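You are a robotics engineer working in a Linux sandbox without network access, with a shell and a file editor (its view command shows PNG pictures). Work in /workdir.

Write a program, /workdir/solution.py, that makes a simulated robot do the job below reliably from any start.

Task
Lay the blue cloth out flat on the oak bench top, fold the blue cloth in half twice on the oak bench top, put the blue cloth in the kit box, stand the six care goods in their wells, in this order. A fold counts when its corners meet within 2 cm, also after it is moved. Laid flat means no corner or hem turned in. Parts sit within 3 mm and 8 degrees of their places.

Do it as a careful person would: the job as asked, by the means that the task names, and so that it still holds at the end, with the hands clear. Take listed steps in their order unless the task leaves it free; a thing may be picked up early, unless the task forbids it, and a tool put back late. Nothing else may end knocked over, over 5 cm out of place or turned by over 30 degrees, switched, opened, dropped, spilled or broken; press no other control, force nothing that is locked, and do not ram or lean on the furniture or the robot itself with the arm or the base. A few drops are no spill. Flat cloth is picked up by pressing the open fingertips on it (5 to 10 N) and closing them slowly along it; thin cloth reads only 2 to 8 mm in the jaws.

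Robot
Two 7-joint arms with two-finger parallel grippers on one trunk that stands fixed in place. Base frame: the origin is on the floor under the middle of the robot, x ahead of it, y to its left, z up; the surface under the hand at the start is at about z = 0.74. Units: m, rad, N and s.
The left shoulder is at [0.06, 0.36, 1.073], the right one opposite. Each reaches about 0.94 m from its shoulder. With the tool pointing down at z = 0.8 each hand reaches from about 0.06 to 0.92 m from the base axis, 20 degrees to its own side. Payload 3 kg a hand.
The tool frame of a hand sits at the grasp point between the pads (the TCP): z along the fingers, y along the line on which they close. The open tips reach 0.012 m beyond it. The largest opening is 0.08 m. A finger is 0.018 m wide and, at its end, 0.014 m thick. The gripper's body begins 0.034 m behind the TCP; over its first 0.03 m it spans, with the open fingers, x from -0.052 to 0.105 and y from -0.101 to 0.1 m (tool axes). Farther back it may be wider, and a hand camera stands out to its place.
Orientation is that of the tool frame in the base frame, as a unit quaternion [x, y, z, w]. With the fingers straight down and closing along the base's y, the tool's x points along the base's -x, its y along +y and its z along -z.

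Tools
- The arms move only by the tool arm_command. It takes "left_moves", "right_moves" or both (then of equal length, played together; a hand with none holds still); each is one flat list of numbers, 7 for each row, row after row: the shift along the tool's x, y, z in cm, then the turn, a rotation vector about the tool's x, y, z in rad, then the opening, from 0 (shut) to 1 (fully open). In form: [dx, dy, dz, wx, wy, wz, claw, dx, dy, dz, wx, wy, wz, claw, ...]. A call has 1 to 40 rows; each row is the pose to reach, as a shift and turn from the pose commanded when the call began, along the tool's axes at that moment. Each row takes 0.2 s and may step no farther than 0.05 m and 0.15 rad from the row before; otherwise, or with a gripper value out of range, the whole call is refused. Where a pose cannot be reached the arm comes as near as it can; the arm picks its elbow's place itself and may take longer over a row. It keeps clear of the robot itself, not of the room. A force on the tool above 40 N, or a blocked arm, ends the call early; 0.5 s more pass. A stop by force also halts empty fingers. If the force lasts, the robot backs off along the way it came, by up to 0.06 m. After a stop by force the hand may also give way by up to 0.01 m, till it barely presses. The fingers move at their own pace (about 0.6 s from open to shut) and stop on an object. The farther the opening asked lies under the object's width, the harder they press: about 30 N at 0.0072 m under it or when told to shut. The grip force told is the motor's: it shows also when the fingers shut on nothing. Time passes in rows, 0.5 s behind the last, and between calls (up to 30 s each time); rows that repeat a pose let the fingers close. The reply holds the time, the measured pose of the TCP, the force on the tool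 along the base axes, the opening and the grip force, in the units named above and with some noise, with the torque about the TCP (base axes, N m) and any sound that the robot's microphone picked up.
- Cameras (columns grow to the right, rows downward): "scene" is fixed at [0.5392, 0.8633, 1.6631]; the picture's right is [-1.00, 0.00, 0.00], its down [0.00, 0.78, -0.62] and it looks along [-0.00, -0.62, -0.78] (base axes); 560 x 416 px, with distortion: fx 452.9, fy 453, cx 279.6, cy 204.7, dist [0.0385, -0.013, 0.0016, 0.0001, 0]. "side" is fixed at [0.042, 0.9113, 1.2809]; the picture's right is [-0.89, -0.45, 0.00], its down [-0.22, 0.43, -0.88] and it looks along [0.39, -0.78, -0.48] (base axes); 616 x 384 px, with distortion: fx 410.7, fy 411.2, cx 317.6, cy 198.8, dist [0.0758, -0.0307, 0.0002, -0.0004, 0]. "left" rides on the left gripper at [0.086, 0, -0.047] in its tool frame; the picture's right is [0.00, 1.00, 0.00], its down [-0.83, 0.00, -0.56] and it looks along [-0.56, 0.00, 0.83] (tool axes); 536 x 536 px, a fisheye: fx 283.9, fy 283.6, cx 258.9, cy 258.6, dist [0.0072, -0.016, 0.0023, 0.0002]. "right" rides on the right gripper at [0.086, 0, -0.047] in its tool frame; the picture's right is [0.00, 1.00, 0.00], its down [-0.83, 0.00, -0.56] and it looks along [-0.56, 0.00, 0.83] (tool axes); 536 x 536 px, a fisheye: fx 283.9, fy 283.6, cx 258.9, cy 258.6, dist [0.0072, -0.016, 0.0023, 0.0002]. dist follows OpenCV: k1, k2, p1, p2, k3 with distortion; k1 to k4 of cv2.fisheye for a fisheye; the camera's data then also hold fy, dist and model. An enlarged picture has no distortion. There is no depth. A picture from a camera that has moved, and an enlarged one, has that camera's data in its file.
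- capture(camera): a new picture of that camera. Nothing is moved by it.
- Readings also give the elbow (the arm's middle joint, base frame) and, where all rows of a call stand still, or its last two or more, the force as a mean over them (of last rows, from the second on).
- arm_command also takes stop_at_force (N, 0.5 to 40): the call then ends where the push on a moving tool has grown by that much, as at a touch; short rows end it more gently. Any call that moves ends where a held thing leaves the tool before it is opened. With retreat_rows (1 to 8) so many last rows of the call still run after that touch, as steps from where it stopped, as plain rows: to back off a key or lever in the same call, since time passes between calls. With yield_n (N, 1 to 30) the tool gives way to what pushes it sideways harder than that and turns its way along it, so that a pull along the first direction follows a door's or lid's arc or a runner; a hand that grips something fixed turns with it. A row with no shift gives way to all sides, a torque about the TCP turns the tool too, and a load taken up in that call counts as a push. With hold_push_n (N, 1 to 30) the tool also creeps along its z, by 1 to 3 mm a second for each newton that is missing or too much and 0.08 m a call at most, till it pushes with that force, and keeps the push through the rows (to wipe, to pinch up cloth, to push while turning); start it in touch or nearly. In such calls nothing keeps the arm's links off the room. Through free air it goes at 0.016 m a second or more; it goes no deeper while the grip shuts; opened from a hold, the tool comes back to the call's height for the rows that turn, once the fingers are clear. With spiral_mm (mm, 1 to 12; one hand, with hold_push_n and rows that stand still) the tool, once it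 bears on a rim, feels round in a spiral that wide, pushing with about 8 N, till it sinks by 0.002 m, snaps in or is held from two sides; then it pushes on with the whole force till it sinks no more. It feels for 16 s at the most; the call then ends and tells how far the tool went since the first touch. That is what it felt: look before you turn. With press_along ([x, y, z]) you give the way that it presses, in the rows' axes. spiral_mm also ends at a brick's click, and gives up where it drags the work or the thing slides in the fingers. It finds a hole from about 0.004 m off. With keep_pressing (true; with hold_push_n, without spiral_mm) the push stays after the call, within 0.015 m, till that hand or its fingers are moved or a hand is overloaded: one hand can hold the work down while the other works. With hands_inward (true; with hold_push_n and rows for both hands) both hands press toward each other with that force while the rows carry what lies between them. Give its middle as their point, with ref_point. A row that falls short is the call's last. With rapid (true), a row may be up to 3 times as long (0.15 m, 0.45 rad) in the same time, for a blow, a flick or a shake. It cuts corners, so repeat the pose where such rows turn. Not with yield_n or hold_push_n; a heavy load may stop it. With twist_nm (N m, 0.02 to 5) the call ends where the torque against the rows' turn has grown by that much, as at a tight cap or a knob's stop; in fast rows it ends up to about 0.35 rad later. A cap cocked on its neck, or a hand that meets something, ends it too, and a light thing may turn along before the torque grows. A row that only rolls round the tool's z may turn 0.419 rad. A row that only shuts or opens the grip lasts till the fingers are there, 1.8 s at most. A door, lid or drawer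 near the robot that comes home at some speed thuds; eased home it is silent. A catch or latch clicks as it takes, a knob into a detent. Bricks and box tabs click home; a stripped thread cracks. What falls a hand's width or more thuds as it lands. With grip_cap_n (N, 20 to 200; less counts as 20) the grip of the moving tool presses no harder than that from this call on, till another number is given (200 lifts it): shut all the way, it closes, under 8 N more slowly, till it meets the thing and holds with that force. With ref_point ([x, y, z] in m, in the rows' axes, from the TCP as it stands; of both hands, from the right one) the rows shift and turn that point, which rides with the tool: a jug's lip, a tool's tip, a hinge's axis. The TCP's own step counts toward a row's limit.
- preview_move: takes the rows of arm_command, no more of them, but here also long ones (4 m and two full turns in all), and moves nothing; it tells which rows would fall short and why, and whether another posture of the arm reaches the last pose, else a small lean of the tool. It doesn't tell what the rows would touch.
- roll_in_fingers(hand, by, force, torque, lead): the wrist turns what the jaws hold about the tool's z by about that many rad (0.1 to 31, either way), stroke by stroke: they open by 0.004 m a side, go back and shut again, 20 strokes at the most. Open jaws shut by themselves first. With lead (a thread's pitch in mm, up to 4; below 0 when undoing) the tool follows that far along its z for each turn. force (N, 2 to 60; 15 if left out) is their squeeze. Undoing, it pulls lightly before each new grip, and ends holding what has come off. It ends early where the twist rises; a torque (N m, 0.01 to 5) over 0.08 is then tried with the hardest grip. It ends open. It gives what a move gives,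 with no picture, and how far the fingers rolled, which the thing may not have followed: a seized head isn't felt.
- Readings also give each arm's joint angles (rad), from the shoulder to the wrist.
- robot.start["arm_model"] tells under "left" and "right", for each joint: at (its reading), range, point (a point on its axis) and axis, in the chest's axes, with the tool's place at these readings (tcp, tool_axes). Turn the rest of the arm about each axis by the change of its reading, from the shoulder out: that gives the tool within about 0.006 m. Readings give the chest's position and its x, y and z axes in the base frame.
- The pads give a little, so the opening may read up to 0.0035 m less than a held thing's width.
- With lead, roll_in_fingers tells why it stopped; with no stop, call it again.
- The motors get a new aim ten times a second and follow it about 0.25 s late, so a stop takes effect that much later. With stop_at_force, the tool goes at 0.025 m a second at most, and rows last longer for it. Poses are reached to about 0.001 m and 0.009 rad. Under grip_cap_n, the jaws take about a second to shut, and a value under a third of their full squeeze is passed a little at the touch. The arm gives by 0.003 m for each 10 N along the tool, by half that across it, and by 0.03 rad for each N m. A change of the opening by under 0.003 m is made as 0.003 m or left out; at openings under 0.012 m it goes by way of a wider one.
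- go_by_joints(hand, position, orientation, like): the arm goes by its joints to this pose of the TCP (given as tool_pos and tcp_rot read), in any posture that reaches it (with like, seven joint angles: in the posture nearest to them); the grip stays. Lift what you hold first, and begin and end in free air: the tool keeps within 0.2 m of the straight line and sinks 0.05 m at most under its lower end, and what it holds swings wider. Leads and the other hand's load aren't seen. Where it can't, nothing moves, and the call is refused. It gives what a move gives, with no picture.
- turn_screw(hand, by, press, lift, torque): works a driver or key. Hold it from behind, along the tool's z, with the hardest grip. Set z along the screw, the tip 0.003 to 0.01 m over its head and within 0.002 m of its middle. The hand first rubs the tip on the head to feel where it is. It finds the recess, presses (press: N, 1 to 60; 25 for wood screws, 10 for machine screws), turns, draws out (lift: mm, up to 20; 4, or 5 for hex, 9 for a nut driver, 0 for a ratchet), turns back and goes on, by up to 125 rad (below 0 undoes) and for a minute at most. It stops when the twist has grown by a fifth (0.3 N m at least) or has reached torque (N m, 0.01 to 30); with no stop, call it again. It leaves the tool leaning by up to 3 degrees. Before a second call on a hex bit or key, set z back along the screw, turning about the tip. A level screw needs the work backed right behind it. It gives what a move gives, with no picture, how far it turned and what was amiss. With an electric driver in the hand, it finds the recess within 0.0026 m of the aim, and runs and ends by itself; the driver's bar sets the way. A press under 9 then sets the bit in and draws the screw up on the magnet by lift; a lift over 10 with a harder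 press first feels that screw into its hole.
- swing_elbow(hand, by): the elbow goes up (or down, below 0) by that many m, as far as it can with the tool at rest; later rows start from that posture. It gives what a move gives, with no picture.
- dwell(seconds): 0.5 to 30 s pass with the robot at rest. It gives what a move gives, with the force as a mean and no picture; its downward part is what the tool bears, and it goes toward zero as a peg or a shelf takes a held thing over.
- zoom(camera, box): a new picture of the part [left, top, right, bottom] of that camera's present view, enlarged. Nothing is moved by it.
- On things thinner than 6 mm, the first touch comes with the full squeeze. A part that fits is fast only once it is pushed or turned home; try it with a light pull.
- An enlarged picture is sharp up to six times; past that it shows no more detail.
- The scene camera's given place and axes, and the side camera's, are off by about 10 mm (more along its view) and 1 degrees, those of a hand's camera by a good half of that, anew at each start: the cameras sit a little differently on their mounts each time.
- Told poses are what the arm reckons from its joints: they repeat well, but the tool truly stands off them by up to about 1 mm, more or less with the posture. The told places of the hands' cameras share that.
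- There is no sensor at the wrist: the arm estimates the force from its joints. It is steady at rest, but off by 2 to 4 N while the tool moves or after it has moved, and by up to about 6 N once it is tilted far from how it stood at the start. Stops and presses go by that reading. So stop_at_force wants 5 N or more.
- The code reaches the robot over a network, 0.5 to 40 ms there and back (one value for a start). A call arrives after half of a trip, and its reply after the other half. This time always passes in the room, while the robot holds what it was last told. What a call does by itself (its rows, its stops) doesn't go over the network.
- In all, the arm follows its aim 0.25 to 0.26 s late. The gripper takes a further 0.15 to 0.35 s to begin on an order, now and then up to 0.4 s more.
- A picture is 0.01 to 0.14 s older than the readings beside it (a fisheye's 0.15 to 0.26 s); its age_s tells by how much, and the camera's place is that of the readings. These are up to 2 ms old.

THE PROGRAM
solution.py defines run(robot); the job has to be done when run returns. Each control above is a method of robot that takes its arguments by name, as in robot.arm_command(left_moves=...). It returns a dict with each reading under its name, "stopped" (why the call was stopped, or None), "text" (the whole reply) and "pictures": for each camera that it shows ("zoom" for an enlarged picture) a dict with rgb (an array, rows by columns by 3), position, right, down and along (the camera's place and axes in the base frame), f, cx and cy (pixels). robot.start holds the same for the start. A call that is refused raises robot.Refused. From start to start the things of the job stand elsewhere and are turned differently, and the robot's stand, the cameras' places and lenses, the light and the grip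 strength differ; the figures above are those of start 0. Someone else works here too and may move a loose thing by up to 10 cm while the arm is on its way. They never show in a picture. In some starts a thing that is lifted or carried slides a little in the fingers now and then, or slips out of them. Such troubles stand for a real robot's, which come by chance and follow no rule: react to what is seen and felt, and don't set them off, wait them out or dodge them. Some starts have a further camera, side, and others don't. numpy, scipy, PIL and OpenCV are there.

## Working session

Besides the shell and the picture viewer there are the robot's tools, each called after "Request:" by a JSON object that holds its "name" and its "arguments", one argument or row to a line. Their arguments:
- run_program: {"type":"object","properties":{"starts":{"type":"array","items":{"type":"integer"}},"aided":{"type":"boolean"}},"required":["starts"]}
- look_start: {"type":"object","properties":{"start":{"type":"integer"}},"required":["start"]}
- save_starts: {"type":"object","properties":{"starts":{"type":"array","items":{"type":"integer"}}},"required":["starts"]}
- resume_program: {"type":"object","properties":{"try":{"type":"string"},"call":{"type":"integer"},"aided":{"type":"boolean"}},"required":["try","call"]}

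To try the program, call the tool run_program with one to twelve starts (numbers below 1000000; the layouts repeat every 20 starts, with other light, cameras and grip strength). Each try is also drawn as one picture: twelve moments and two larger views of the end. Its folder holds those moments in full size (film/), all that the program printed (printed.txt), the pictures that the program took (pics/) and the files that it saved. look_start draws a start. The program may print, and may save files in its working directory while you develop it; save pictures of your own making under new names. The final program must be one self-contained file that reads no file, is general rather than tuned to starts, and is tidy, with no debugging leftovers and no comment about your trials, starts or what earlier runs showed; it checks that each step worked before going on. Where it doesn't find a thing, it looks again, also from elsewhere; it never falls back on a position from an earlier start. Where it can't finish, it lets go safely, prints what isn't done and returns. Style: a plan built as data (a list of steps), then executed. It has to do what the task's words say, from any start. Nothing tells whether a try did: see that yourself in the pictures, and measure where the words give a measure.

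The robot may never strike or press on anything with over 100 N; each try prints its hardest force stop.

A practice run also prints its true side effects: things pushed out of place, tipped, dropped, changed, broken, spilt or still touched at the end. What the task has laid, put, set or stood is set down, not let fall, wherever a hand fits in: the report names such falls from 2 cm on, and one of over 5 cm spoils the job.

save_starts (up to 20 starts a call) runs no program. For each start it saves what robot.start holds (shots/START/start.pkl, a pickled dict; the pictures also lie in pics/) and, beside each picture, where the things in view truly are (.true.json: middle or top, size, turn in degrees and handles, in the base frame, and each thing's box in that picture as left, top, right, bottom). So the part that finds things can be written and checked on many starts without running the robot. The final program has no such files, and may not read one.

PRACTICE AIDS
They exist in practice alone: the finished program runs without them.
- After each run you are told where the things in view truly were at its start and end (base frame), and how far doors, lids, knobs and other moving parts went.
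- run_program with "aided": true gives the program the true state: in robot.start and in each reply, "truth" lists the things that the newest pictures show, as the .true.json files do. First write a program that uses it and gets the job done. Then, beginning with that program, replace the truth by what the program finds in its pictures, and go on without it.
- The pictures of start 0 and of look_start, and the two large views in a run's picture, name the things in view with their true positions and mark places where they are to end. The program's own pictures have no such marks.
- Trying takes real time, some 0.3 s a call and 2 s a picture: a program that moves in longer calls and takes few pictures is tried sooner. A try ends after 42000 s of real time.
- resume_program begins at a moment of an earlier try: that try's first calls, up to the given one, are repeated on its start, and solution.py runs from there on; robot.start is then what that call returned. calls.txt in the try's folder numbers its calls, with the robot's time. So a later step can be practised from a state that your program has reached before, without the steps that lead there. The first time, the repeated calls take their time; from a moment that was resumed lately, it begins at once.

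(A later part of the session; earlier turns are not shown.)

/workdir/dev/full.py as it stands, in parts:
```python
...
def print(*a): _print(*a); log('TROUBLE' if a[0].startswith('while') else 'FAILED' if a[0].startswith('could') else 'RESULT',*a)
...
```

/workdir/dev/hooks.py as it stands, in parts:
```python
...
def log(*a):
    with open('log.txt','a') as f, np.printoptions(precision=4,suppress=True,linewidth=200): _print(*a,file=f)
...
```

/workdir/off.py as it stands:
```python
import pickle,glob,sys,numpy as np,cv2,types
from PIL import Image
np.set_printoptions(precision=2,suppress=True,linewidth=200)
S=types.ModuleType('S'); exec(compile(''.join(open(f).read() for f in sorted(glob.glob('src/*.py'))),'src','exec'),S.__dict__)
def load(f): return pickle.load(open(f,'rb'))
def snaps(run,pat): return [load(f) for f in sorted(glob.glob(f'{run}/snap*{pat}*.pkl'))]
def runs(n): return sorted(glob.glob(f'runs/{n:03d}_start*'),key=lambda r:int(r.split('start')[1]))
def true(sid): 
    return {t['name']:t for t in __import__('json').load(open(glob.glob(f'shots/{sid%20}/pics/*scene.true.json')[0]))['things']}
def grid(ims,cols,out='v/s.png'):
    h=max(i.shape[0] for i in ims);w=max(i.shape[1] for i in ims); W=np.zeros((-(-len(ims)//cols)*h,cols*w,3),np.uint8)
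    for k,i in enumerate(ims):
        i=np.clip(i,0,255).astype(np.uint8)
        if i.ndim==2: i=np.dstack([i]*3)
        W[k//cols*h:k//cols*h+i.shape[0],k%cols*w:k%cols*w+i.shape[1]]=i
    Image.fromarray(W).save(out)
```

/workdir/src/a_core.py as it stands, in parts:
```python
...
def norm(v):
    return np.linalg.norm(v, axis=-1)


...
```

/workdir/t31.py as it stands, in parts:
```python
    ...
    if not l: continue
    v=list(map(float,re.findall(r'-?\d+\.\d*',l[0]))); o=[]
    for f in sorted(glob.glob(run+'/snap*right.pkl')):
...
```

```bash
cd /workdir && cat t39.py && python3 t39.py | cut -c1-190 | tail -45; grep -h -E "VARIANT|^RES|^hold " runs/04[0-2]*/log.txt runs/02[4-9]*/log.txt | cut -c1-140 | head -50
```

```text
from off import *
import re
# fold 1 -> fold 2 in a common frame
for run in sorted(glob.glob('runs/0[3-9]*_start*')):
    try: L=open(run+'/log.txt').read().split('\n')
    except: continue
    last=None; f1=None; hold=''
    for l in L:
        m=re.search(r'\(\[\[(.*?)\]\], ',l)
        if l.startswith('#') and m: last=np.array(eval('[['+m.group(1)+']]'))
        if l.startswith('hold'): hold=l
        if l.startswith('SHAPE f1'): f1=last; fr=re.search(r'frame \[.*?\] miss \d+',l).group(0)
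        if l.startswith('SHAPE f2') and f1 is not None:
            way=np.array([0,-1.]); o=np.argsort(-f1[:,:2]@way); (Lb,Ub),(Lt,Ut)=[sorted(e,key=lambda i:f1[i,2]) for e in(o[:2],o[2:])]
            I=lambda v:np.int32(np.round(v*1000)).tolist()
            # (longer, outward)
            g=lambda c,i,j,s:I(np.array([s*(c[i,1]-c[j,1]),c[i,0]-c[j,0]]))
            print(run[5:],fr,'idx',Ub,Lb,Lt,Ut,'f1 b',g(f1,Ub,Lb,-1),'t',g(f1,Ut,Lt,1),'| f2 Ub',g(last,Ub,Lb,1),'Lt',g(last,Lt,Lb,1),'Ut-Lt',g(last,Ut,Lt,1),'z',I(last[[Ub,Lb,Lt,Ut],2]-.74),'gap',int(1000*S.norm(last[:,None,:2]-last[:,:2]).max()),hold[5:],re.search(r'frame \[.*?\] miss \d+',l).group(0)); f1=None
030_start2 frame [144 291] miss 8 idx 2 1 0 3 f1 b [-8, 1] t [2, 4] | f2 Ub [-15, 9] Lt [2, 4] Ut-Lt [2, 1] z [1, 1, 1, 2] gap 19  frame [147 148] miss 5
031_start2 frame [144 292] miss 9 idx 2 1 0 3 f1 b [-8, 1] t [2, 4] | f2 Ub [-25, 21] Lt [0, 14] Ut-Lt [-2, 3] z [2, 1, 1, 2] gap 32  frame [148 149] miss 9
037_start20 frame [144 288] miss 3 idx 3 2 1 0 f1 b [-3, 5] t [3, 4] | f2 Ub [-13, 5] Lt [-4, 0] Ut-Lt [4, 1] z [1, 2, 3, 8] gap 13 {'left': 0.0028} frame [144 145] miss 6
037_start21 frame [162 278] miss 44 idx 1 0 3 2 f1 b [-25, -94] t [45, 39] | f2 Ub [-28, -78] Lt [28, -14] Ut-Lt [4, 0] z [1, 3, 1, 26] gap 87 {'left': 0.0025} frame [162 177] miss 31
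037_start22 frame [143 292] miss 12 idx 1 2 0 3 f1 b [-2, -4] t [-3, -1] | f2 Ub [9, -7] Lt [9, -6] Ut-Lt [0, -4] z [5, 2, 6, 7] gap 13 {'left': 0.0024} frame [148 150] miss 8
037_start23 frame [169 296] miss 34 idx 3 0 1 2 f1 b [1, 0] t [-10, 72] | f2 Ub [0, 2] Lt [-3, -45] Ut-Lt [1, 34] z [2, 9, 4, 22] gap 47 {'left': 0.0024} frame [153 157] miss 33
037_start24 frame [145 289] miss 5 idx 0 1 3 2 f1 b [0, 6] t [3, -4] | f2 Ub [-9, 10] Lt [23, 11] Ut-Lt [3, -2] z [1, 1, 1, 2] gap 35 {'left': 0.0024} frame [150 159] miss 11
037_start25 frame [144 286] miss 11 idx 2 1 0 3 f1 b [-2, 2] t [2, 3] | f2 Ub [-19, 16] Lt [-4, 5] Ut-Lt [2, 1] z [4, 1, 3, 3] gap 24 {'left': 0.0027} frame [146 152] miss 10
037_start27 frame [145 292] miss 6 idx 2 1 0 3 f1 b [6, 6] t [-5, 4] | f2 Ub [-17, 20] Lt [5, 0] Ut-Lt [-3, -4] z [4, 9, 12, 14] gap 30 {'left': 0.0026} frame [149 158] miss 16
037_start33 frame [156 304] miss 20 idx 2 1 0 3 f1 b [15, -2] t [-18, 36] | f2 Ub [-19, 30] Lt [5, -4] Ut-Lt [-13, 25] z [1, 3, 5, 4] gap 41 {'left': 0.0021} frame [158 158] miss 17
037_start36 frame [144 291] miss 13 idx 2 1 0 3 f1 b [0, 1] t [2, 0] | f2 Ub [-15, 18] Lt [-3, 6] Ut-Lt [3, 0] z [3, 3, 2, 8] gap 23 {'left': 0.0028} frame [149 152] miss 19
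037_start37 frame [145 288] miss 12 idx 2 1 0 3 f1 b [-2, 3] t [4, 0] | f2 Ub [-37, 41] Lt [-26, 29] Ut-Lt [3, 2] z [1, 5, 4, 9] gap 55 {'left': 0.0024} frame [156 164] miss 23
039_start49 frame [146 289] miss 5 idx 2 3 0 1 f1 b [3, -5] t [-3, -5] | f2 Ub [-8, -9] Lt [-8, -7] Ut-Lt [2, 1] z [1, 1, 6, 18] gap 12 {'left': 0.003, 'right': 0.003} frame [144 146] miss 5
039_start50 frame [144 291] miss 7 idx 1 2 3 0 f1 b [-6, -5] t [-1, -5] | f2 Ub [-13, 30] Lt [12, 13] Ut-Lt [-2, -1] z [0, 2, 5, 12] gap 32 {'left': 0.0024, 'right': 0.0031} frame [145 158] 
039_start53 frame [147 290] miss 6 idx 3 2 1 0 f1 b [-3, 2] t [0, 6] | f2 Ub [-16, 7] Lt [2, 3] Ut-Lt [-4, 8] z [1, 1, 1, 2] gap 18 {'left': 0.0018} frame [150 151] miss 10
039_start53 frame [145 290] miss 3 idx 1 0 3 2 f1 b [1, 3] t [0, 5] | f2 Ub [-13, 3] Lt [8, 7] Ut-Lt [1, 1] z [1, 1, 4, 10] gap 22 {'left': 0.0028} frame [150 151] miss 7
039_start54 frame [145 291] miss 5 idx 2 1 0 3 f1 b [0, 5] t [1, 1] | f2 Ub [-11, 11] Lt [0, 0] Ut-Lt [2, -2] z [1, 1, 2, 8] gap 18 {'left': 0.0031} frame [147 150] miss 9
039_start56 frame [146 291] miss 5 idx 1 2 3 0 f1 b [2, -3] t [-5, -6] | f2 Ub [-15, -1] Lt [7, -7] Ut-Lt [-24, -11] z [1, 1, 1, 1] gap 26 {'left': 0.0025, 'right': 0.0025} frame [155 158] m
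039_start56 frame [145 302] miss 22 idx 0 1 3 2 f1 b [3, 30] t [17, -5] | f2 Ub [11, 10] Lt [8, -5] Ut-Lt [16, -11] z [1, 4, 6, 1] gap 29 {'left': 0.0022, 'right': 0.0028} frame [144 159] mi
039_start58 frame [144 290] miss 5 idx 0 1 2 3 f1 b [1, -10] t [-5, -11] | f2 Ub [-20, -3] Lt [4, 16] Ut-Lt [0, -6] z [1, 6, 7, 9] gap 30 {'left': 0.0026, 'right': 0.0034} frame [149 165] mi
039_start58 frame [144 290] miss 8 idx 0 1 2 3 f1 b [2, 3] t [-7, -2] | f2 Ub [-7, -1] Lt [54, -7] Ut-Lt [-5, 0] z [1, 6, 4, 6] gap 61 {'left': 0.0027, 'right': 0.0029} frame [149 164] miss 
040_start36 frame [143 290] miss 13 idx 2 1 0 3 f1 b [0, 1] t [1, -1] | f2 Ub [-1, -3] Lt [22, -8] Ut-Lt [-11, 8] z [2, 4, 3, 7] gap 23 0.0025 frame [141 155] miss 18
041_start54 frame [145 290] miss 5 idx 2 1 0 3 f1 b [0, 5] t [1, 1] | f2 Ub [-12, 10] Lt [1, 5] Ut-Lt [2, -5] z [2, 2, 3, 9] gap 18 0.0031 frame [146 149] miss 7
042_start54 frame [145 290] miss 5 idx 2 1 0 3 f1 b [0, 5] t [1, 1] | f2 Ub [-13, 11] Lt [-2, 2] Ut-Lt [0, -1] z [2, 1, 2, 8] gap 17 0.0031 frame [147 148] miss 9
043_start54 frame [145 290] miss 5 idx 2 1 0 3 f1 b [0, 5] t [1, 1] | f2 Ub [169, -65] Lt [169, -31] Ut-Lt [2, 1] z [3, 1, 1, 5] gap 181 0.0022 frame [169 212] miss 63
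044_start54 frame [145 289] miss 5 idx 2 1 0 3 f1 b [0, 5] t [1, 1] | f2 Ub [-1, 6] Lt [68, 13] Ut-Lt [-1, 3] z [18, 5, 1, 5] gap 69 0.0039 frame [131 146] miss 6
045_start54 frame [145 290] miss 5 idx 2 1 0 3 f1 b [0, 5] t [1, 1] | f2 Ub [14, 3] Lt [7, 2] Ut-Lt [-1, 2] z [10, 17, 1, 3] gap 14 0.0024 frame [146 151] miss 11
046_start54 frame [145 290] miss 5 idx 2 1 0 3 f1 b [0, 5] t [1, 1] | f2 Ub [28, -10] Lt [-3, -2] Ut-Lt [2, 2] z [3, 8, 1, 1] gap 32 0.0029 frame [144 167] miss 28
047_start54 frame [145 290] miss 5 idx 2 1 0 3 f1 b [0, 5] t [1, 1] | f2 Ub [184, -24] Lt [179, -19] Ut-Lt [4, -1] z [10, 1, 1, 3] gap 185 0.0104 frame [162 213] miss 67
048_start54 frame [145 290] miss 5 idx 2 1 0 3 f1 b [0, 5] t [1, 1] | f2 Ub [-12, 11] Lt [-2, 2] Ut-Lt [2, -3] z [2, 2, 2, 8] gap 16 0.0031 frame [147 148] miss 9
053_start61 frame [144 291] miss 5 idx 2 1 0 3 f1 b [-3, 4] t [-2, 3] | f2 Ub [-8, 5] Lt [-1, 2] Ut-Lt [-5, 3] z [7, 5, 5, 10] gap 9 {'left': 0.0027} frame [145 147] miss 6
053_start66 frame [144 288] miss 7 idx 1 0 2 3 f1 b [2, 2] t [5, -4] | f2 Ub [-5, 5] Lt [-22, 10] Ut-Lt [25, -14] z [1, 4, 1, 4] gap 28 {'left': 0.0026} frame [148 151] miss 10
053_start66 frame [142 288] miss 7 idx 2 1 0 3 f1 b [5, 4] t [-5, 5] | f2 Ub [-8, 10] Lt [16, -5] Ut-Lt [-12, 1] z [1, 3, 3, 7] gap 28 {'left': 0.0026} frame [146 155] miss 14
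053_start66 frame [143 293] miss 9 idx 2 1 3 0 f1 b [9, -5] t [8, 5] | f2 Ub [19, -6] Lt [25, -16] Ut-Lt [-12, 24] z [1, 4, 2, 6] gap 29 {'left': 0.0023} frame [149 151] miss 10
053_start69 frame [145 291] miss 5 idx 1 0 3 2 f1 b [-4, 4] t [2, 7] | f2 Ub [-17, 5] Lt [0, 2] Ut-Lt [-2, 8] z [1, 1, 8, 10] gap 17 {'left': 0.0026} frame [149 149] miss 6
053_start70 frame [145 290] miss 6 idx 2 1 0 3 f1 b [-3, 2] t [-2, 4] | f2 Ub [-9, 9] Lt [20, 0] Ut-Lt [0, 1] z [4, 1, 1, 4] gap 30 {'left': 0.0025} frame [149 155] miss 10
053_start72 frame [145 295] miss 6 idx 2 1 0 3 f1 b [-2, 3] t [-1, 3] | f2 Ub [-12, 7] Lt [15, 6] Ut-Lt [-10, -1] z [9, 5, 4, 11] gap 27 {'left': 0.0024} frame [148 157] miss 10
053_start72 frame [146 295] miss 5 idx 2 3 1 0 f1 b [5, 3] t [2, -5] | f2 Ub [-27, 34] Lt [-16, 24] Ut-Lt [14, -15] z [4, 1, 4, 8] gap 43 {'left': 0.0018} frame [159 160] miss 19
VARIANT iron=12
hold 0.0025
RES hang [[1, -2], [20, -15], [6, -9]] gap 45 top 0.92
RES laid [[-1, -2], [22, -8], [11, 0]] gap 23 top 0.784
RES f2 [[-1, -3], [22, -8], [11, 0]] gap 23 top 0.78
VARIANT roll=0.7
hold 0.0031
RES hang [[-11, 10], [-2, 3], [-3, -6]] gap 51 top 0.912
RES laid [[-12, 9], [0, 4], [2, -1]] gap 17 top 0.789
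RES f2 [[-12, 10], [1, 5], [3, 0]] gap 18 top 0.76
VARIANT off=0.03
hold 0.0031
RES hang [[-8, 5], [0, -1], [-4, -5]] gap 38 top 0.924
RES laid [[-12, 11], [-1, 2], [-2, 1]] gap 16 top 0.775
RES f2 [[-13, 11], [-2, 2], [-2, 1]] gap 17 top 0.76
VARIANT off=.045,gaps=(.014,.007,0.)
VARIANT off=.045,gaps=(.014,.005)
VARIANT off=0,gaps=(.03,.02,.012,0.)
VARIANT off=0,g0=.08,gaps=(.028,),up=.016
VARIANT f=dict()
```

```bash
cd /workdir && cat t40.py | head -40; cat off.py
```

```text
from off import *
import re
# tucked corners in nearly flat states
for run in sorted(glob.glob('runs/053_start*')):
    out=[]
    for l in open(run+'/log.txt'):
        m=re.search(r'\(\[\[(.*?)\]\], ',l)
        if l.startswith('#') and m: c=np.array(eval('[['+m.group(1)+']]'))
        if l[:3] in('LAY','SMO','TOW'): out.append('Ls T'['LS T'.index(l[0])]+('o' if l.startswith('LAY True') else ''))
        if re.match(r'SHAPE \d',l):
            a=float(l.split()[3])
            if a<.78: out.append('.'); continue
            e=np.array([S.norm(c[i]-c[(i+1)%4]) for i in range(4)]); t=[f"{i}{'u' if c[i,2]<.7425 else 't'}{int(1000*(.285-max(e[i],e[i-1])))}" for i in range(4) if max(e[i],e[i-1])<.270]
            out.append('['+','.join(t)+']')
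    print(run[5:],' '.join(out))
import pickle,glob,sys,numpy as np,cv2,types
from PIL import Image
np.set_printoptions(precision=2,suppress=True,linewidth=200)
S=types.ModuleType('S'); exec(compile(''.join(open(f).read() for f in sorted(glob.glob('src/*.py'))),'src','exec'),S.__dict__)
def load(f): return pickle.load(open(f,'rb'))
def snaps(run,pat): return [load(f) for f in sorted(glob.glob(f'{run}/snap*{pat}*.pkl'))]
def runs(n): return sorted(glob.glob(f'runs/{n:03d}_start*'),key=lambda r:int(r.split('start')[1]))
def true(sid): 
    return {t['name']:t for t in __import__('json').load(open(glob.glob(f'shots/{sid%20}/pics/*scene.true.json')[0]))['things']}
def grid(ims,cols,out='v/s.png'):
    h=max(i.shape[0] for i in ims);w=max(i.shape[1] for i in ims); W=np.zeros((-(-len(ims)//cols)*h,cols*w,3),np.uint8)
    for k,i in enumerate(ims):
        i=np.clip(i,0,255).astype(np.uint8)
        if i.ndim==2: i=np.dstack([i]*3)
        W[k//cols*h:k//cols*h+i.shape[0],k%cols*w:k%cols*w+i.shape[1]]=i
    Image.fromarray(W).save(out)
```

```bash
cd /workdir && cat > t41.py <<'EOF'
from off import *
import re
# which corners are turned in after a lay: held or trailing, even or odd
from collections import Counter
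N=Counter(); B=Counter()
for run in sorted(glob.glob('runs/03[79]_start*')+glob.glob('runs/05[13]_start*')):
    c=None; pend=None; out=[]
    for l in open(run+'/log.txt'):
        m=re.search(r'\(\[\[(.*?)\]\], ',l)
        if l.startswith('#') and m: c=np.array(eval('[['+m.group(1)+']]'))
        def tuck(c):
            e=np.array([S.norm(c[i]-c[(i+1)%4]) for i in range(4)]); return [.285-max(e[i],e[i-1]) for i in range(4)]
        if l.startswith('LAY'):
            P=[np.array(list(map(float,re.findall(r'-?\d+\.\d*',x))))[:2] for x in re.findall(r'array\((.*?)\)',l)]
            pend=(P,c.copy(),l.split()[1],a) if len(P)==2 else None
        if l.startswith(('TROUBLE','SMOOTH','TOW')): pend=None
        if re.match(r'SHAPE \d',l):
            a=float(l.split()[3])
            if pend and a>.7:
                P,c0,ov,a0=pend; held=[int(np.argmin(S.norm(c0[:,:2]-p))) for p in P]; d=[S.norm(c0[h,:2]-p) for h,p in zip(held,P)]
                t0=tuck(c0); t=tuck(c)
                out.append(f"{a0:.2f}>{a:.2f}{'o' if ov=='True' else ''} H"+','.join(f'{h}:{int(x*1000)}' for h,x in zip(held,d))+' '+str([int(x*1000) for x in t]).replace(' ',''))
                for i in range(4):
                    k=('held' if i in held else 'trail',i%2,ov); N[k]+=1; B[k]+=t[i]>.022
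            pend=None
    if run[5:8]=='053': print(run[5:],' | '.join(out))
for k in sorted(N): print(k,B[k],N[k])
EOF
python3 t41.py; python3 t40.py
```

```text
053_start60 0.66>0.78 H0:25,3:11 [12,31,37,12] | 0.78>0.79 H0:26,3:25 [21,25,49,21] | 0.79>0.82 H0:30,3:21 [23,30,30,23] | 0.77>0.81 H0:25,3:15 [31,33,34,31] | 0.78>0.84 H0:27,1:9 [32,30,30,55] | 0.83>0.80 H3:31,2:33 [39,45,50,39] | 0.80>0.85 H0:30,1:19 [35,35,39,39] | 0.85>0.80 H3:25,2:35 [31,34,48,31] | 0.67>0.87 H0:31,3:18 [24,41,50,24] | 0.76>0.82 H1:15,2:13 [38,40,44,38] | 0.79>0.87 H0:31,1:27 [35,35,45,37]
053_start61 0.62>0.70 H0:32,3:38 [40,40,46,47] | 0.70>0.70 H0:39,3:35 [43,33,33,47] | 0.70>0.71 H0:35,3:40 [39,25,25,39] | 0.71>0.84 H1:10,2:32 [21,21,21,27] | 0.77>0.77 H1:27,2:35 [25,25,26,28] | 0.77>0.82 H0:26,3:23 [8,8,13,8] | 0.77>0.85 H0:29,1:35 [14,14,27,25]
053_start62 0.24>0.78 H3:29,2:54 [7,7,20,20] | 0.78>0.90 H0:28,1:23 [5,5,11,31] | 0.87>0.90 H0:27,1:31 [6,6,27,32] | 0.87>0.95 H2:20,1:29 [6,6,9,39] | 0.87>0.93 H1:25,0:28 [10,10,20,41] | 0.87>0.92 H2:24,1:30 [43,9,9,43] | 0.74>0.85 H3:26,0:32 [36,17,17,36] | 0.72>0.85 H2:31,1:9 [66,29,29,41] | 0.86>0.83 H3:22,0:35 [37,30,30,37]
053_start63 0.51>0.74 H3:29,2:93 [6,47,34,6] | 0.74>0.92 H3:27,0:21 [4,35,9,4] | 0.86>0.86 H3:31,0:26 [3,35,39,3] | 0.80>0.86 H3:33,0:28 [0,34,39,0] | 0.82>0.88 H3:30,0:29 [0,33,37,0] | 0.81>0.85 H3:31,0:29 [6,36,40,6] | 0.83>0.87 H3:29,0:29 [3,35,34,3] | 0.78>0.86 H3:30,0:27 [5,37,36,5] | 0.79>0.86 H2:29,1:43 [35,42,11,11]
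053_start64 
053_start65 
053_start66 0.61>0.81 H3:32,0:31 [9,32,14,9] | 0.81>0.86 H3:37,0:36 [23,12,12,23] | 0.50>0.87 H3:25,2:28 [9,9,3,3] | 0.68>0.74 H3:23,2:39 [12,12,17,14] | 0.74>0.94 H0:34,1:29 [0,0,5,5]
053_start68 0.67>0.72 H0:27,1:42 [28,83,4,4] | 0.72>0.89 H3:27,2:22 [25,37,-1,-1] | 0.89>0.89 H3:24,2:22 [22,23,8,8] | 0.72>0.88 H3:33,2:32 [19,31,6,6] | 0.88>0.89 H3:30,2:32 [20,29,11,11] | 0.89>0.85 H3:28,2:34 [35,35,25,25] | 0.85>0.84 H0:28,1:69 [10,42,3,3] | 0.84>0.90 H3:22,2:25 [18,31,4,4] | 0.71>0.94 H0:33,3:33 [14,23,5,5] | 0.85>0.89 H2:27,3:28 [14,19,18,14] | 0.93>0.87 H3:26,0:25 [4,27,31,4]
053_start69 0.37>0.77 H3:9,2:31 [3,12,22,3] | 0.72>0.89 H3:30,0:36 [14,14,13,13] | 0.63>0.91 H3:17,2:31 [15,41,10,10] | 0.68>0.93 H0:27,3:24 [16,37,10,10] | 0.78>0.92 H3:31,2:34 [20,38,7,7] | 0.95>0.80 H0:25,1:11 [17,17,29,29] | 0.80>0.85 H0:36,1:25 [17,9,8,8] | 0.85>0.84 H1:25,2:31 [23,21,8,8]
053_start70 0.43>0.78 H3:23,2:12 [6,38,20,6] | 0.78>0.76 H3:31,2:29 [44,44,18,18] | 0.76>0.77 H3:19,2:22 [46,46,11,11] | 0.77>0.79 H3:24,2:19 [33,33,15,15] | 0.77>0.87 H3:21,2:23 [19,15,6,6] | 0.57>0.81 H1:44,2:29 [20,8,8,75] | 0.81>0.89 H1:20,2:24 [6,6,6,57] | 0.89>0.89 H1:25,2:20 [29,4,4,45] | 0.87>0.91 H1:28,2:23 [5,5,16,37] | 0.88>0.87 H1:25,0:22 [18,18,23,29] | 0.87>0.90 H2:24,3:12 [5,5,26,26] | 0.83>0.82 H1:25,0:29 [12,12,29,29]
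053_start72 0.31>0.85 H3:27,2:38 [6,6,7,21] | 0.86>0.83 H0:28,1:25 [8,8,3,3] | 0.95>0.90 H3:28,2:20 [10,0,0,2] | 0.47>0.95 H0:25,3:23 [10,3,3,6]
053_start77 
('held', 0, 'False') 57 172
('held', 0, 'True') 6 6
('held', 1, 'False') 56 172
('held', 1, 'True') 5 6
('trail', 0, 'False') 76 172
('trail', 0, 'True') 4 6
('trail', 1, 'False') 99 172
('trail', 1, 'True') 5 6
053_start60 . T . L . L . L . L . L [0t21,1t25,2t49,3u21] L [0t23,1t30,2u30,3u23] L . L [0t31,1t33,2u34,3u31] L . L [0t32,1t30,2u30,3u55] s [0t33,1t28,2u28,3u43] s [0t38,1t34,2u34,3u48] L [0t39,1t45,2u50,3u39] L [0t35,1t35,2u39,3u39] L [0t31,1t34,2t48,3u31] s . T . L . L . L [0t24,1t41,2t50,3u24] s . L [0t38,1t40,2t44,3u38] L [0t38,1t46,2u51,3u38] L [0t35,1t35,2u45,3u37] s [0t31,1t31,2u45,3u41] L . L .
053_start61 . L . L . L . L . L . L . L [0t21,1t21,2t21,3t27] s . L . L [] s . L [2t27,3t25] s [1t15,2t24] s [] s [] . L . L . L . L .
053_start62 . L . L [3u31] s [3u27] s [3u30] s [2u19,3u33] L [2u27,3u32] s [0t16,1t16,2u16,3u43] L [3u39] s [0t19,1t17,2t17,3u55] s [3u48] L [2t20,3u41] s [0t19,1t18,2t18,3u48] L [0t43,3u43] s . L [0t36,1u17,2t17,3u36] s [0t47,1u29,2t29,3u47] s [0t35,3u35] s . L [0u66,1u29,2t29,3u41] s [0t56,1u39,2t39,3u51] s [0t41,1u32,2t32,3u41] L [0t37,1u30,2t30,3u37] s . T . L . L . L . L . L . L . T . L . L .
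053_start63 . L . L . L . L . L . T . L . L . L . L . L . L [1u35] s [1u47] s [1u38] s [1u39] L [1u35,2u39] s [1u42,2t18] L [1u34,2u39] s [1u41,2t21] s [1u35] s [1u40,2t21] L [1u33,2u37] s [1u39,2t17] L [1u36,2u40] s [1u40,2t17] s [1u34] s [1u38,2t19] L [1u35,2t34] s [1u39,2t20] s [1u32] s [1u39,2t20] L [1u39,2t18] s . L [1u37,2t36] s [1u43,2t22] L [0u35,1u42]
053_start64 . L . L . L . L . L . T . L . L . L . L . L . L . T . L . L . L . L . L . L .
053_start65 .
053_start66 . L . L [1t32] L [0t23,3u23] s [3t15] s [] s [] . L . L . L [] s [] s [] . L . L . L . T . L . L . L . L . L [] s [] s [] .
053_start68 . T . L . L . L [0t25,1t37] L [0t22,1t23] s . L [0u19,1t31] L [0u20,1t29] L [0u35,1t35,2t25,3u25] L [1t42] L [0t18,1t31] s . L [1t23] s [0t20,1t35] s [1t23] s [1u41] L [1t19,2t18] s [1u43] s [1u31] L [1t27,2t31] s [0t26,1u39] T . L . L . L . L . L . L . T . L .
053_start69 . L . L . L . L . L [] s [] s [] . L . L [0t15,1t41] s . L . L . L . L [0u16,1t37] s . L [0u20,1t38] s [0u16,1t20] s [] s [1t22] s [1t15] L [0u17,1t17,2u29,3t29] L [0u17] s [0u38,3u15] s [0u16] s [0u27,3t18] L [0u23,1t21] s [] s [] . L . L . L . L .
053_start70 . L . L [1t38,2t20] L . L . L [0t33,1t33,2t15,3t15] L . L [0t19,1t15] s [0t35,1t16] s [] s [] s [] . L . L . L [0t20,3t75] L [3t57] L [0u29,3t45] s [0u30,3t40] s [3u33] s [0t16,3t42] L [2t16,3u37] s [0t15,1u15,2t18,3u41] s [3u27] s [3t42] L [0t18,1t18,2t23,3t29] s [0t17,1u16,2t16,3u36] s [3u24] s [2t16,3t42] L [2t26,3t26] s [0t17,1u17,2t46,3t46] s [2t31,3t31] s [0t15,1u15,2t37,3t37] L [2t29,3u29] s [0t21,1u21,2t46,3t46] s [2t31,3t31]
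053_start72 . T . L [3t21] s [] s [3u15] L [] s [] s [] s [] s [] L [] s [] s [] . L . L [] s [] s [] . L . L . L . T . L . L . L . L . L .
053_start77 .
```

```bash
cd /workdir && for r in 054 055 056 057 058 059; do echo == $r $(ls runs/${r}_start62 | grep snap | sed 's/.pkl//;s/snap0//' | tr '\n' ' '); grep -h -E "^RES|VARIANT" runs/${r}_start62/log.txt | cut -c1-200; done; cat t38.py
```

```text
== 054 01_see_right
VARIANT a=1
RES begin open 0.95 [278 275 245 237 386 343] [[417, -60, 7], [695, -64, 5], [692, 211, 10], [449, 175, 1]]
== 055 01_see_right
VARIANT a=1
RES begin open 0.95 [278 275 245 237 386 343] [[417, -60, 7], [695, -64, 5], [692, 211, 10], [449, 175, 1]]
== 056 01_see_right
VARIANT a=1
RES begin open 0.95 [278 275 245 237 386 343] [[417, -60, 7], [695, -64, 5], [692, 211, 10], [449, 175, 1]]
== 057 01_see_right
VARIANT a=1
RES begin open 0.95 [278 275 245 237 386 343] [[417, -60, 7], [695, -64, 5], [692, 211, 10], [449, 175, 1]]
== 058 01_see_right 02_hang_scene 03_hang_scene 04_hang_side 05_hang_side 06_shake0_scene 07_shake0_scene 08_shake0_side 09_shake0_side 10_shake1_scene 11_shake1_scene 12_shake1_side 13_shake1_side 14_see_right 15_near_left 16_see_right 17_near_left 18_see_right 19_near_left
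VARIANT a=1
RES begin open 0.95 [278 275 245 237 386 343] [[417, -60, 7], [695, -64, 5], [692, 211, 10], [449, 175, 1]]
RES hang open 0.11 [230 275 185 229 338 310] [[704, -24, 84], [728, -38, 314], [728, 237, 298], [728, 202, 117]]
RES shake0 open 0.12 [230 276 185 227 338 310] [[745, -22, 83], [763, -39, 312], [787, 236, 298], [774, 201, 117]]
RES shake1 open 0.13 [222 280 190 197 336 284] [[738, 50, 117], [766, -36, 320], [793, 234, 393], [772, 224, 203]]
RES over open 0.85 [235 278 164 239 338 309] [[677, -46, 1], [443, -64, 16], [461, 214, 6], [623, 187, 7]]
RES edge 0.032635578178561005
RES slid open 0.85 [237 278 165 241 338 311] [[716, 5, 1], [480, -10, 19], [501, 267, 6], [664, 241, 5]]
RES edge 0.03312937312408747
RES slid open 0.85 [236 276 165 243 338 313] [[756, 58, 1], [521, 42, 19], [540, 318, 6], [704, 296, 3]]
== 059 01_see_right 02_see_right 03_see_right 04_see_right 05_see_right 06_near_left
VARIANT a=1
RES begin open 0.95 [278 275 245 237 386 343] [[417, -60, 7], [695, -64, 5], [692, 211, 10], [449, 175, 1]]
RES over open 0.83 [231 277 183 241 338 320] [[694, -35, 1], [464, -60, 14], [468, 217, 3], [649, 201, 25]]
RES edge 0.02244328899007579
RES slid open 0.72 [232 271 199 177 318 293] [[693, -23, 1], [465, -65, 13], [472, 206, 11], [664, 151, 18]]
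RES edge 0.013190032031224002
RES slid open 0.82 [227 274 197 251 330 343] [[688, -54, 1], [461, -57, 14], [496, 215, 7], [692, 197, 23]]
RES edge 0.014782777088130106
RES slid open 0.68 [233 271 202 157 314 281] [[694, -40, 1], [461, -51, 14], [511, 216, 14], [687, 117, 1]]
from off import *
# t38.py cols px run/start:n,n : whole pictures
cols=int(sys.argv[1]); N=int(sys.argv[2]); ims=[]
for a in sys.argv[3:]:
    r,_,ns=a.partition(':'); run=f'runs/{r.replace("/","_start")}'
    for n in ns.split(','):
        f=glob.glob(run+f'/snap{int(n):03d}*.pkl')[0]; d=load(f); p=np.ascontiguousarray(d['pic']['rgb']); k=N/max(p.shape[:2])
        p=cv2.resize(p,None,fx=k,fy=k,interpolation=cv2.INTER_CUBIC); cv2.putText(p,f'{r}:{n}',(4,14),0,.5,(255,255,0),1); ims.append(p)
grid(ims,cols)
```

```bash
cd /workdir && python3 t38.py 4 390 058/62:3,5,15,19 059/62:2,3,4,6
```

```text
(no output)
```

View /workdir/v/s.png

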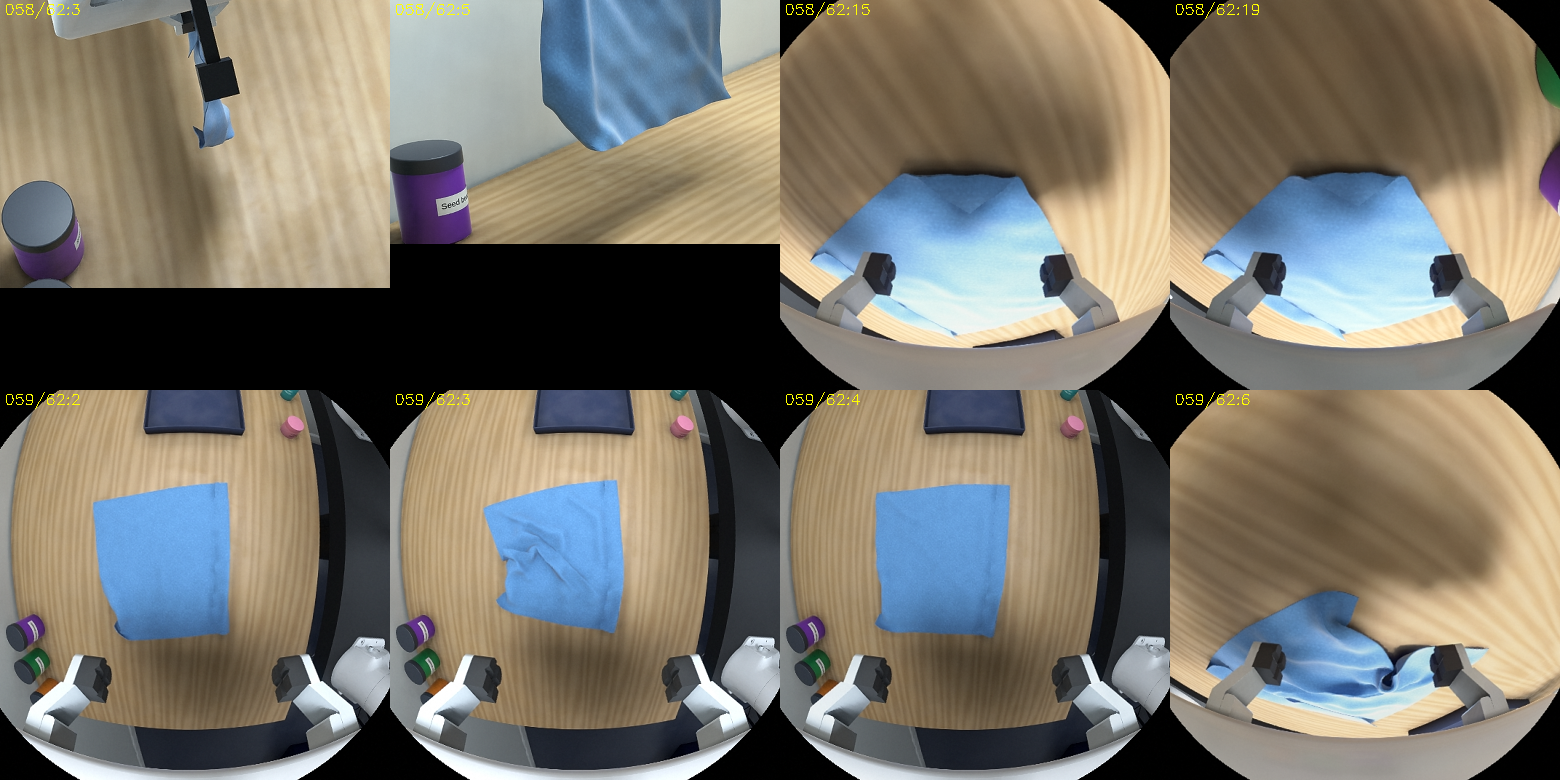

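```bash
cd /workdir && cat > t42.py <<'EOF'
from off import *
import re
for run in sorted(glob.glob('runs/053_start*')):
    Z={'L':[],'R':[]}; sm=False; T=[]; last=0; sp=[]
    for l in open(run+'/log.txt'):
        if l[:3] in('LAY','SMO','TOW','DOW'): sm=l[:3]=='SMO'
        m=re.search(r'real=(\d+)',l)
        if m:
            t=int(m.group(1))
            if "'hold_push_n': 5" in l and sm:
                T.append(t-last)
                for h,p,f in re.findall(r'([LR])=(\[.*?\]) F=(\[.*?\])',l): Z[h].append((eval(p)[2],eval(f)[2]))
            if "'stop_at_force': 6" in l and ' L=' in l:
                P=[np.array(eval(p)[:2]) for p in re.findall(r'[LR]=(\[.*?\])',l)]; sp.append(int(1000*S.norm(P[0]-P[1])))
            last=t
    print(run[5:],{h:[round((z-.752)*1000,1) for z,f in v][:9] for h,v in Z.items()},T[:5],sp[:10])
EOF
python3 t42.py; grep -A14 -m1 "^SMOOTH" runs/053_start66/log.txt | cut -c1-250
```

```text
053_start60 {'L': [1.8, 2.7, 3.2, 1.8, 2.8], 'R': [0.4, 0.9, -0.5, -0.9, -0.6]} [29, 35, 26, 35, 18] [241, 338, 199, 229, 223, 244, 241, 214, 189, 207]
053_start61 {'L': [0.4, 0.3, 1.5, 1.5, 1.5], 'R': [1.6, 2.0, 1.3, 1.1, 1.4]} [22, 22, 38, 45, 50] [175, 349, 186, 242, 224, 237, 233, 226, 210, 214]
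053_start62 {'L': [1.7, 1.9, 1.9, 1.9, 0.3, 1.5, 1.6, 0.2, 1.9], 'R': [1.4, 1.4, 1.6, 1.4, 1.5, 1.6, 1.9, 2.0, 2.1]} [17, 17, 19, 20, 20] [252, 227, 222, 225, 226, 236, 230, 235, 230, 251]
053_start63 {'L': [1.6, 1.6, 1.8, 1.5, 1.5, 1.6, 1.7, 1.8, 1.5], 'R': [1.5, 1.5, 1.2, 1.4, 1.4, 1.2, 1.3, 1.2, 1.4]} [52, 25, 33, 22, 30] [173, 285, 283, 241, 221, 232, 244, 291, 228, 223]
053_start64 {'L': [], 'R': []} [] [196, 309, 147, 225, 230, 208, 164, 344, 171, 337]
053_start65 {'L': [], 'R': []} [] []
053_start66 {'L': [2.2, 1.9, 1.7, 1.6, 1.6, 1.7, 2.0], 'R': [1.4, 1.4, 1.5, 1.6, 1.4, 1.5, 1.5]} [18, 14, 15, 18, 17] [239, 221, 222, 232, 282, 225, 149, 252, 223, 303]
053_start68 {'L': [0.5, 0.6, 2.3, 2.0, 2.5, 2.5, 1.7, 0.4], 'R': [2.4, 2.6, 1.7, 1.6, 1.8, 1.7, 1.7, 2.2]} [22, 37, 53, 44, 37] [240, 161, 226, 230, 213, 217, 223, 278, 232, 228]
053_start69 {'L': [1.9, 1.9, 0.9, 1.8, 2.2, 2.1, 2.1, 2.0, 2.4], 'R': [1.7, 1.8, 1.7, 1.5, 1.7, 1.5, 1.8, 1.7, 1.4]} [20, 18, 21, 30, 39] [337, 221, 219, 291, 230, 217, 225, 227, 212, 220]
053_start70 {'L': [2.9, 1.6, 1.8, 1.8, 1.8, 1.7, 1.6, 1.7, 1.7], 'R': [0.5, 1.5, 1.8, 1.8, 1.7, 1.7, 2.2, 2.0, 1.8]} [22, 23, 18, 20, 41] [321, 225, 220, 220, 219, 221, 303, 349, 204, 233]
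053_start72 {'L': [1.3, 2.3, 1.7, 1.4, 1.3, 1.2, 1.3, 1.5, 1.4], 'R': [3.7, 1.6, 1.5, 1.5, 1.6, 1.6, 1.3, 1.6, 1.5]} [16, 18, 18, 20, 20] [247, 225, 237, 179, 254, 289, 337, 178, 225, 181]
053_start77 {'L': [], 'R': []} [] []
SMOOTH [-17, -4, 6, 7] [array([ 0.4492,  0.1611,  0.758 , -0.8136]), array([ 0.6099, -0.009 ,  0.758 ,  2.328 ])]
#76  n=15  real=650 clk=154.5 L=[0.4485, 0.1607, 0.7698, -0.8163, 0.0037, -0.0016] F=[-1.2, -1.7, 2.2] o=0.0 g=15.7 e=0.3319 q3=0.361 R=[0.6107, -0.0083, 0.7699, 2.3297, 0.0042, 0.0047] F=[0.7, -1.1, 0.8] o=0.0 g=15.9 e=-0.2751 q3=0.401
#77  n=1  real=655 clk=155.3 L=[0.45, 0.1617, 0.7574, -0.819, 0.0037, -0.0016] F=[1.1, 1.4, 0.2] o=0.0 g=15.9 e=0.3279 q3=0.318 R=[0.6094, -0.009, 0.7576, 2.3297, 0.0021, -0.0053] F=[0.5, -0.9, 1.1] o=0.0 g=15.0 e=-0.2719 q3=0.389
#78  n=5  real=664 clk=156.8 L=[0.4293, 0.182, 0.7565, -0.81, -0.0045, -0.0003] F=[1.7, -0.1, 0.2] o=0.0 g=15.8 e=0.332 q3=0.288 R=[0.6299, -0.0301, 0.7553, 2.3297, 0.0021, -0.0053] F=[0.3, 0.6, 1.0] o=0.0 g=16.0 e=-0.281 q3=0.386
#79  n=11 {'hold_push_n': 5} real=682 clk=159.6 L=[0.4041, 0.2081, 0.7542, -0.81, -0.0045, -0.0003] F=[2.9, -3.0, 4.9] o=0.0 g=15.4 e=0.335 q3=0.211 R=[0.6557, -0.0567, 0.7534, 2.3315, -0.0055, 0.0024] F=[-1.2, 1.2, 4.9] o=0.0 g=15.7 e=-0.294 q3=0.38
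#80  n=5  real=688 clk=161.2 L=[0.3888, 0.2229, 0.8424, -0.81, -0.0045, -0.0003] F=[-0.1, 0.4, 0.1] o=0.0 g=15.6 e=0.323 q3=0.775 R=[0.6688, -0.0724, 0.8417, 2.3297, -0.0053, -0.0021] F=[1.8, -0.5, 0.8] o=0.0 g=15.5 e=-0.3122 q3=0.452
#81  n=11  real=694 clk=164.7 L=[0.5798, 0.5199, 0.9615, -1.568, 0.0028, 0.0028] F=[0.6, -1.4, 0.3] o=0.0795 g=0.0 e=0.4049 q3=0.244 R=[0.5089, 0.1133, 1.0402, 1.565, 0.0044, -0.442] F=[3.1, 0.7, -0.7] o=0.0799 g=0.1 e=-0.1891 q3=0.384
#82 snap21 right see_lay-cloth-flat ([[0.409, -0.066, 0.746], [0.684, -0.076, 0.744], [0.669, 0.196, 0.741], [0.4, 0.196, 0.746]], 0.88, 0.754)
SHAPE 4 area 0.858 frame [275 290] miss 23 [261 272 268 263] [390 363] | open 0.88 top 0.754 [275 272 269 262 369 393] [[-132, -128], [144, -138], [129, 134], [-140, 134]]
SMOOTH [-3, -5, -3, -1] [array([ 0.6308,  0.1593,  0.758 , -2.3554]), array([ 0.4447, -0.0272,  0.758 ,  0.7862])]
#83  n=13  real=705 clk=169.6 L=[0.6303, 0.1591, 0.7699, -2.3531, -0.0045, 0.0003] F=[0.2, 0.0, 0.3] o=0.0 g=15.5 e=0.3452 q3=0.389 R=[0.4443, -0.0286, 0.7711, 0.7859, -0.0014, -0.0071] F=[0.6, -0.6, 1.3] o=0.0 g=14.4 e=-0.2469 q3=0.213
#84  n=2  real=710 clk=171.3 L=[0.6307, 0.1598, 0.7573, -2.362, 0.0034, -0.0029] F=[2.1, -0.2, 1.3] o=0.0 g=16.0 e=0.3439 q3=0.374 R=[0.4444, -0.0275, 0.7579, 0.7859, 0.0, 0.0] F=[1.6, -1.3, 1.3] o=0.0 g=15.2 e=-0.2421 q3=0.197
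#85  n=5  real=718 clk=172.9 L=[0.6512, 0.1794, 0.7565, -2.3531, -0.0031, 0.0074] F=[0.6, -0.8, 1.5] o=0.0 g=15.9 e=0.351 q3=0.368 R=[0.4243, -0.047, 0.7566, 0.7859, 0.0018, 0.0008] F=[1.9, -0.6, 0.0] o=0.0 g=14.6 e=-0.2468 q3=0.183
#86  n=11 {'hold_push_n': 5} real=732 clk=175.6 L=[0.668, 0.1959, 0.7539, -2.3531, 0.0011, 0.0026] F=[1.1, -4.2, 3.2] o=0.0 g=15.5 e=0.3581 q3=0.365 R=[0.409, -0.0623, 0.7534, 0.7859, 0.0029, 0.0034] F=[1.9, 0.3, 5.5] o=0.0 g=15.1 e=-0.2491 q3=0.164
#87  n=5  real=739 clk=177.2 L=[0.6815, 0.2101, 0.8414, -2.3531, -0.0023, 0.0055] F=[0.7, -1.4, 0.9] o=0.0 g=15.8 e=0.3689 q3=0.445 R=[0.3947, -0.0781, 0.841, 0.784, -0.0008, 0.0018] F=[1.2, -2.5, 0.3] o=0.0 g=14.7 e=-0.2931 q3=0.347
```

```bash
cd /workdir && grep -h -B1 -A2 "'stop_at_force': 6.* L=" runs/053_start63/log.txt | sed -e 's/ g=[^ ]* e=[^ ]* q3=[^ ]*//g; s/, [-0-9.]*, [-0-9.]*\] F/] F/g' | cut -c1-260 | sed -n '61,80p'; grep -h "hold_push_n': 7" runs/053_start63/log.txt | sed -e 's/ g=[^ ]* e=[^ ]* q3=[^ ]*//g; s/, [-0-9.]*, [-0-9.]*\] F/] F/g' | cut -c1-200 | tail -4
```

```text
#281  n=13  real=3897 clk=636.4 L=[0.7683, 0.2421, 1.05, -0.8405] F=[1.1, -0.1, 1.0] o=0.0022 R=[0.7667, 0.0346, 1.0512, 0.8087] F=[-0.6, -1.4, -0.2] o=0.0029
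#282  n=15 {'stop_at_force': 6} real=3911 clk=637.7 L=[0.7682, 0.25, 1.0501, -0.8405] F=[2.4, -1.7, -0.1] o=0.0022 R=[0.7667, 0.0255, 1.0503, 0.8071] F=[-0.3, 1.1, -3.9] o=0.0026 STOP stopped in row 4 (left hand): the force on the tool changed by as much as wa
#283  n=14  real=3971 clk=641.0 L=[0.4374, 0.2289, 0.758, -0.8316] F=[1.9, -2.3, 0.0] o=0.0022 R=[0.4365, 0.0059, 0.7593, 0.7993] F=[-0.7, 1.9, -2.0] o=0.0026
#284  n=11 {'hold_push_n': 5} real=4008 clk=643.8 L=[0.4226, 0.244, 0.7534, -0.8342] F=[3.8, -2.4, 4.7] o=0.0437 R=[0.4216, -0.0086, 0.7534, 0.8037] F=[0.9, 0.5, 3.2] o=0.0437
--
#314  n=12  real=4363 clk=706.0 L=[0.7679, 0.243, 1.0495, -0.8163] F=[0.8, -0.8, -1.0] o=0.0022 R=[0.7672, 0.0351, 1.0506, 0.7715] F=[-0.7, 1.0, -1.4] o=0.0026
#315  n=15 {'stop_at_force': 6} real=4384 clk=707.4 L=[0.7675, 0.2521, 1.0505, -0.819] F=[1.1, -2.4, 0.6] o=0.0022 R=[0.7662, 0.027, 1.0512, 0.7783] F=[-0.4, 2.2, -1.5] o=0.0026 STOP stopped in row 4 (left hand): the force on the tool changed by as much as was
#316  n=14  real=4435 clk=710.8 L=[0.4378, 0.2294, 0.7571, -0.8119] F=[2.0, -2.6, 0.4] o=0.0022 R=[0.4376, 0.006, 0.7584, 0.767] F=[0.8, 1.1, -1.0] o=0.0026
#317  n=11 {'hold_push_n': 5} real=4463 clk=713.5 L=[0.4233, 0.2445, 0.7536, -0.8119] F=[4.1, -3.5, 4.6] o=0.0442 R=[0.4237, -0.0094, 0.7533, 0.7644] F=[-0.5, 0.7, 3.6] o=0.0442
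--
#366  n=12  real=4925 clk=823.7 L=[0.7676, 0.2401, 1.0497, -0.8037] F=[1.9, 1.2, 0.8] o=0.0022 R=[0.7677, 0.039, 1.0513, 0.728] F=[-0.3, -0.4, -0.8] o=0.0024
#367  n=16 {'stop_at_force': 6} real=4937 clk=825.3 L=[0.7675, 0.2512, 1.0502, -0.8074] F=[0.6, -2.3, 0.5] o=0.0022 R=[0.7656, 0.027, 1.0501, 0.731] F=[-0.6, 1.7, -1.8] o=0.0024 STOP stopped in row 5 (left hand): the force on the tool changed by as much as was
#368  n=14  real=4963 clk=828.6 L=[0.438, 0.2306, 0.758, -0.8056] F=[2.3, -5.1, 0.6] o=0.0022 R=[0.4367, 0.0056, 0.7618, 0.7257] F=[-0.9, 4.3, -0.4] o=0.0024
#369  n=11 {'hold_push_n': 5} real=4982 clk=831.3 L=[0.4236, 0.2471, 0.7535, -0.8056] F=[3.2, 0.5, 4.1] o=0.0437 R=[0.4219, -0.0124, 0.7534, 0.7257] F=[0.2, 2.3, 6.5] o=0.0437
--
#384  n=14  real=5254 clk=866.8 L=[0.3336, 0.2355, 1.0492, -2.1356] F=[2.2, 0.1, -1.3] o=0.0022 R=[0.3339, 0.0438, 1.0486, 2.259] F=[0.6, -1.3, -2.5] o=0.0024
#385  n=17 {'stop_at_force': 6} real=5281 clk=869.0 L=[0.332, 0.2617, 1.0515, -2.1249] F=[1.7, -4.2, 0.0] o=0.0022 R=[0.3319, 0.0149, 1.0505, 2.2617] F=[-0.5, 2.6, 0.1] o=0.0024 STOP stopped in row 8 (left hand): the force on the tool changed by as much as was
#386  n=14  real=5321 clk=872.3 L=[0.6616, 0.239, 0.7571, -2.1356] F=[-0.9, -1.8, 0.4] o=0.0022 R=[0.661, -0.0041, 0.7565, 2.2635] F=[0.4, 1.3, -1.0] o=0.0024
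#387  n=11 {'hold_push_n': 5} real=5359 clk=875.5 L=[0.6773, 0.2508, 0.7535, -2.1356] F=[1.2, -2.5, 4.0] o=0.0439 R=[0.6772, -0.0179, 0.7536, 2.2662] F=[-1.8, 2.3, 4.6] o=0.0437
#312  n=18 {'hold_push_n': 7} real=4321 clk=702.2 L=[0.5474, 0.1956, 0.7536, -1.1117] F=[1.8, 3.8, 8.4] o=0.0022 R=[0.4886, -0.0023, 0.7533, 0.4725] F=[-2.0, -4.5, 7.1] o=0.0026
#344  n=18 {'hold_push_n': 7} real=4762 clk=783.6 L=[0.7203, 0.1732, 0.7555, -2.0476] F=[2.9, 0.9, 4.7] o=0.0024 R=[0.7117, -0.0085, 0.7538, 2.7084] F=[-2.4, -1.9, 6.8] o=0.0
#364  n=18 {'hold_push_n': 7} real=4892 clk=820.0 L=[0.564, 0.1842, 0.7535, -1.0795] F=[1.1, 3.2, 7.3] o=0.0022 R=[0.5092, -0.0102, 0.753, 0.4458] F=[-1.1, -3.0, 7.2] o=0.0024
#382  n=18 {'hold_push_n': 7} real=5192 clk=862.6 L=[0.6927, 0.1837, 0.7536, -2.4411] F=[2.8, 2.0, 5.5] o=0.0022 R=[0.6351, 0.0022, 0.7536, 1.955] F=[-1.0, -3.4, 7.9] o=0.0024
```

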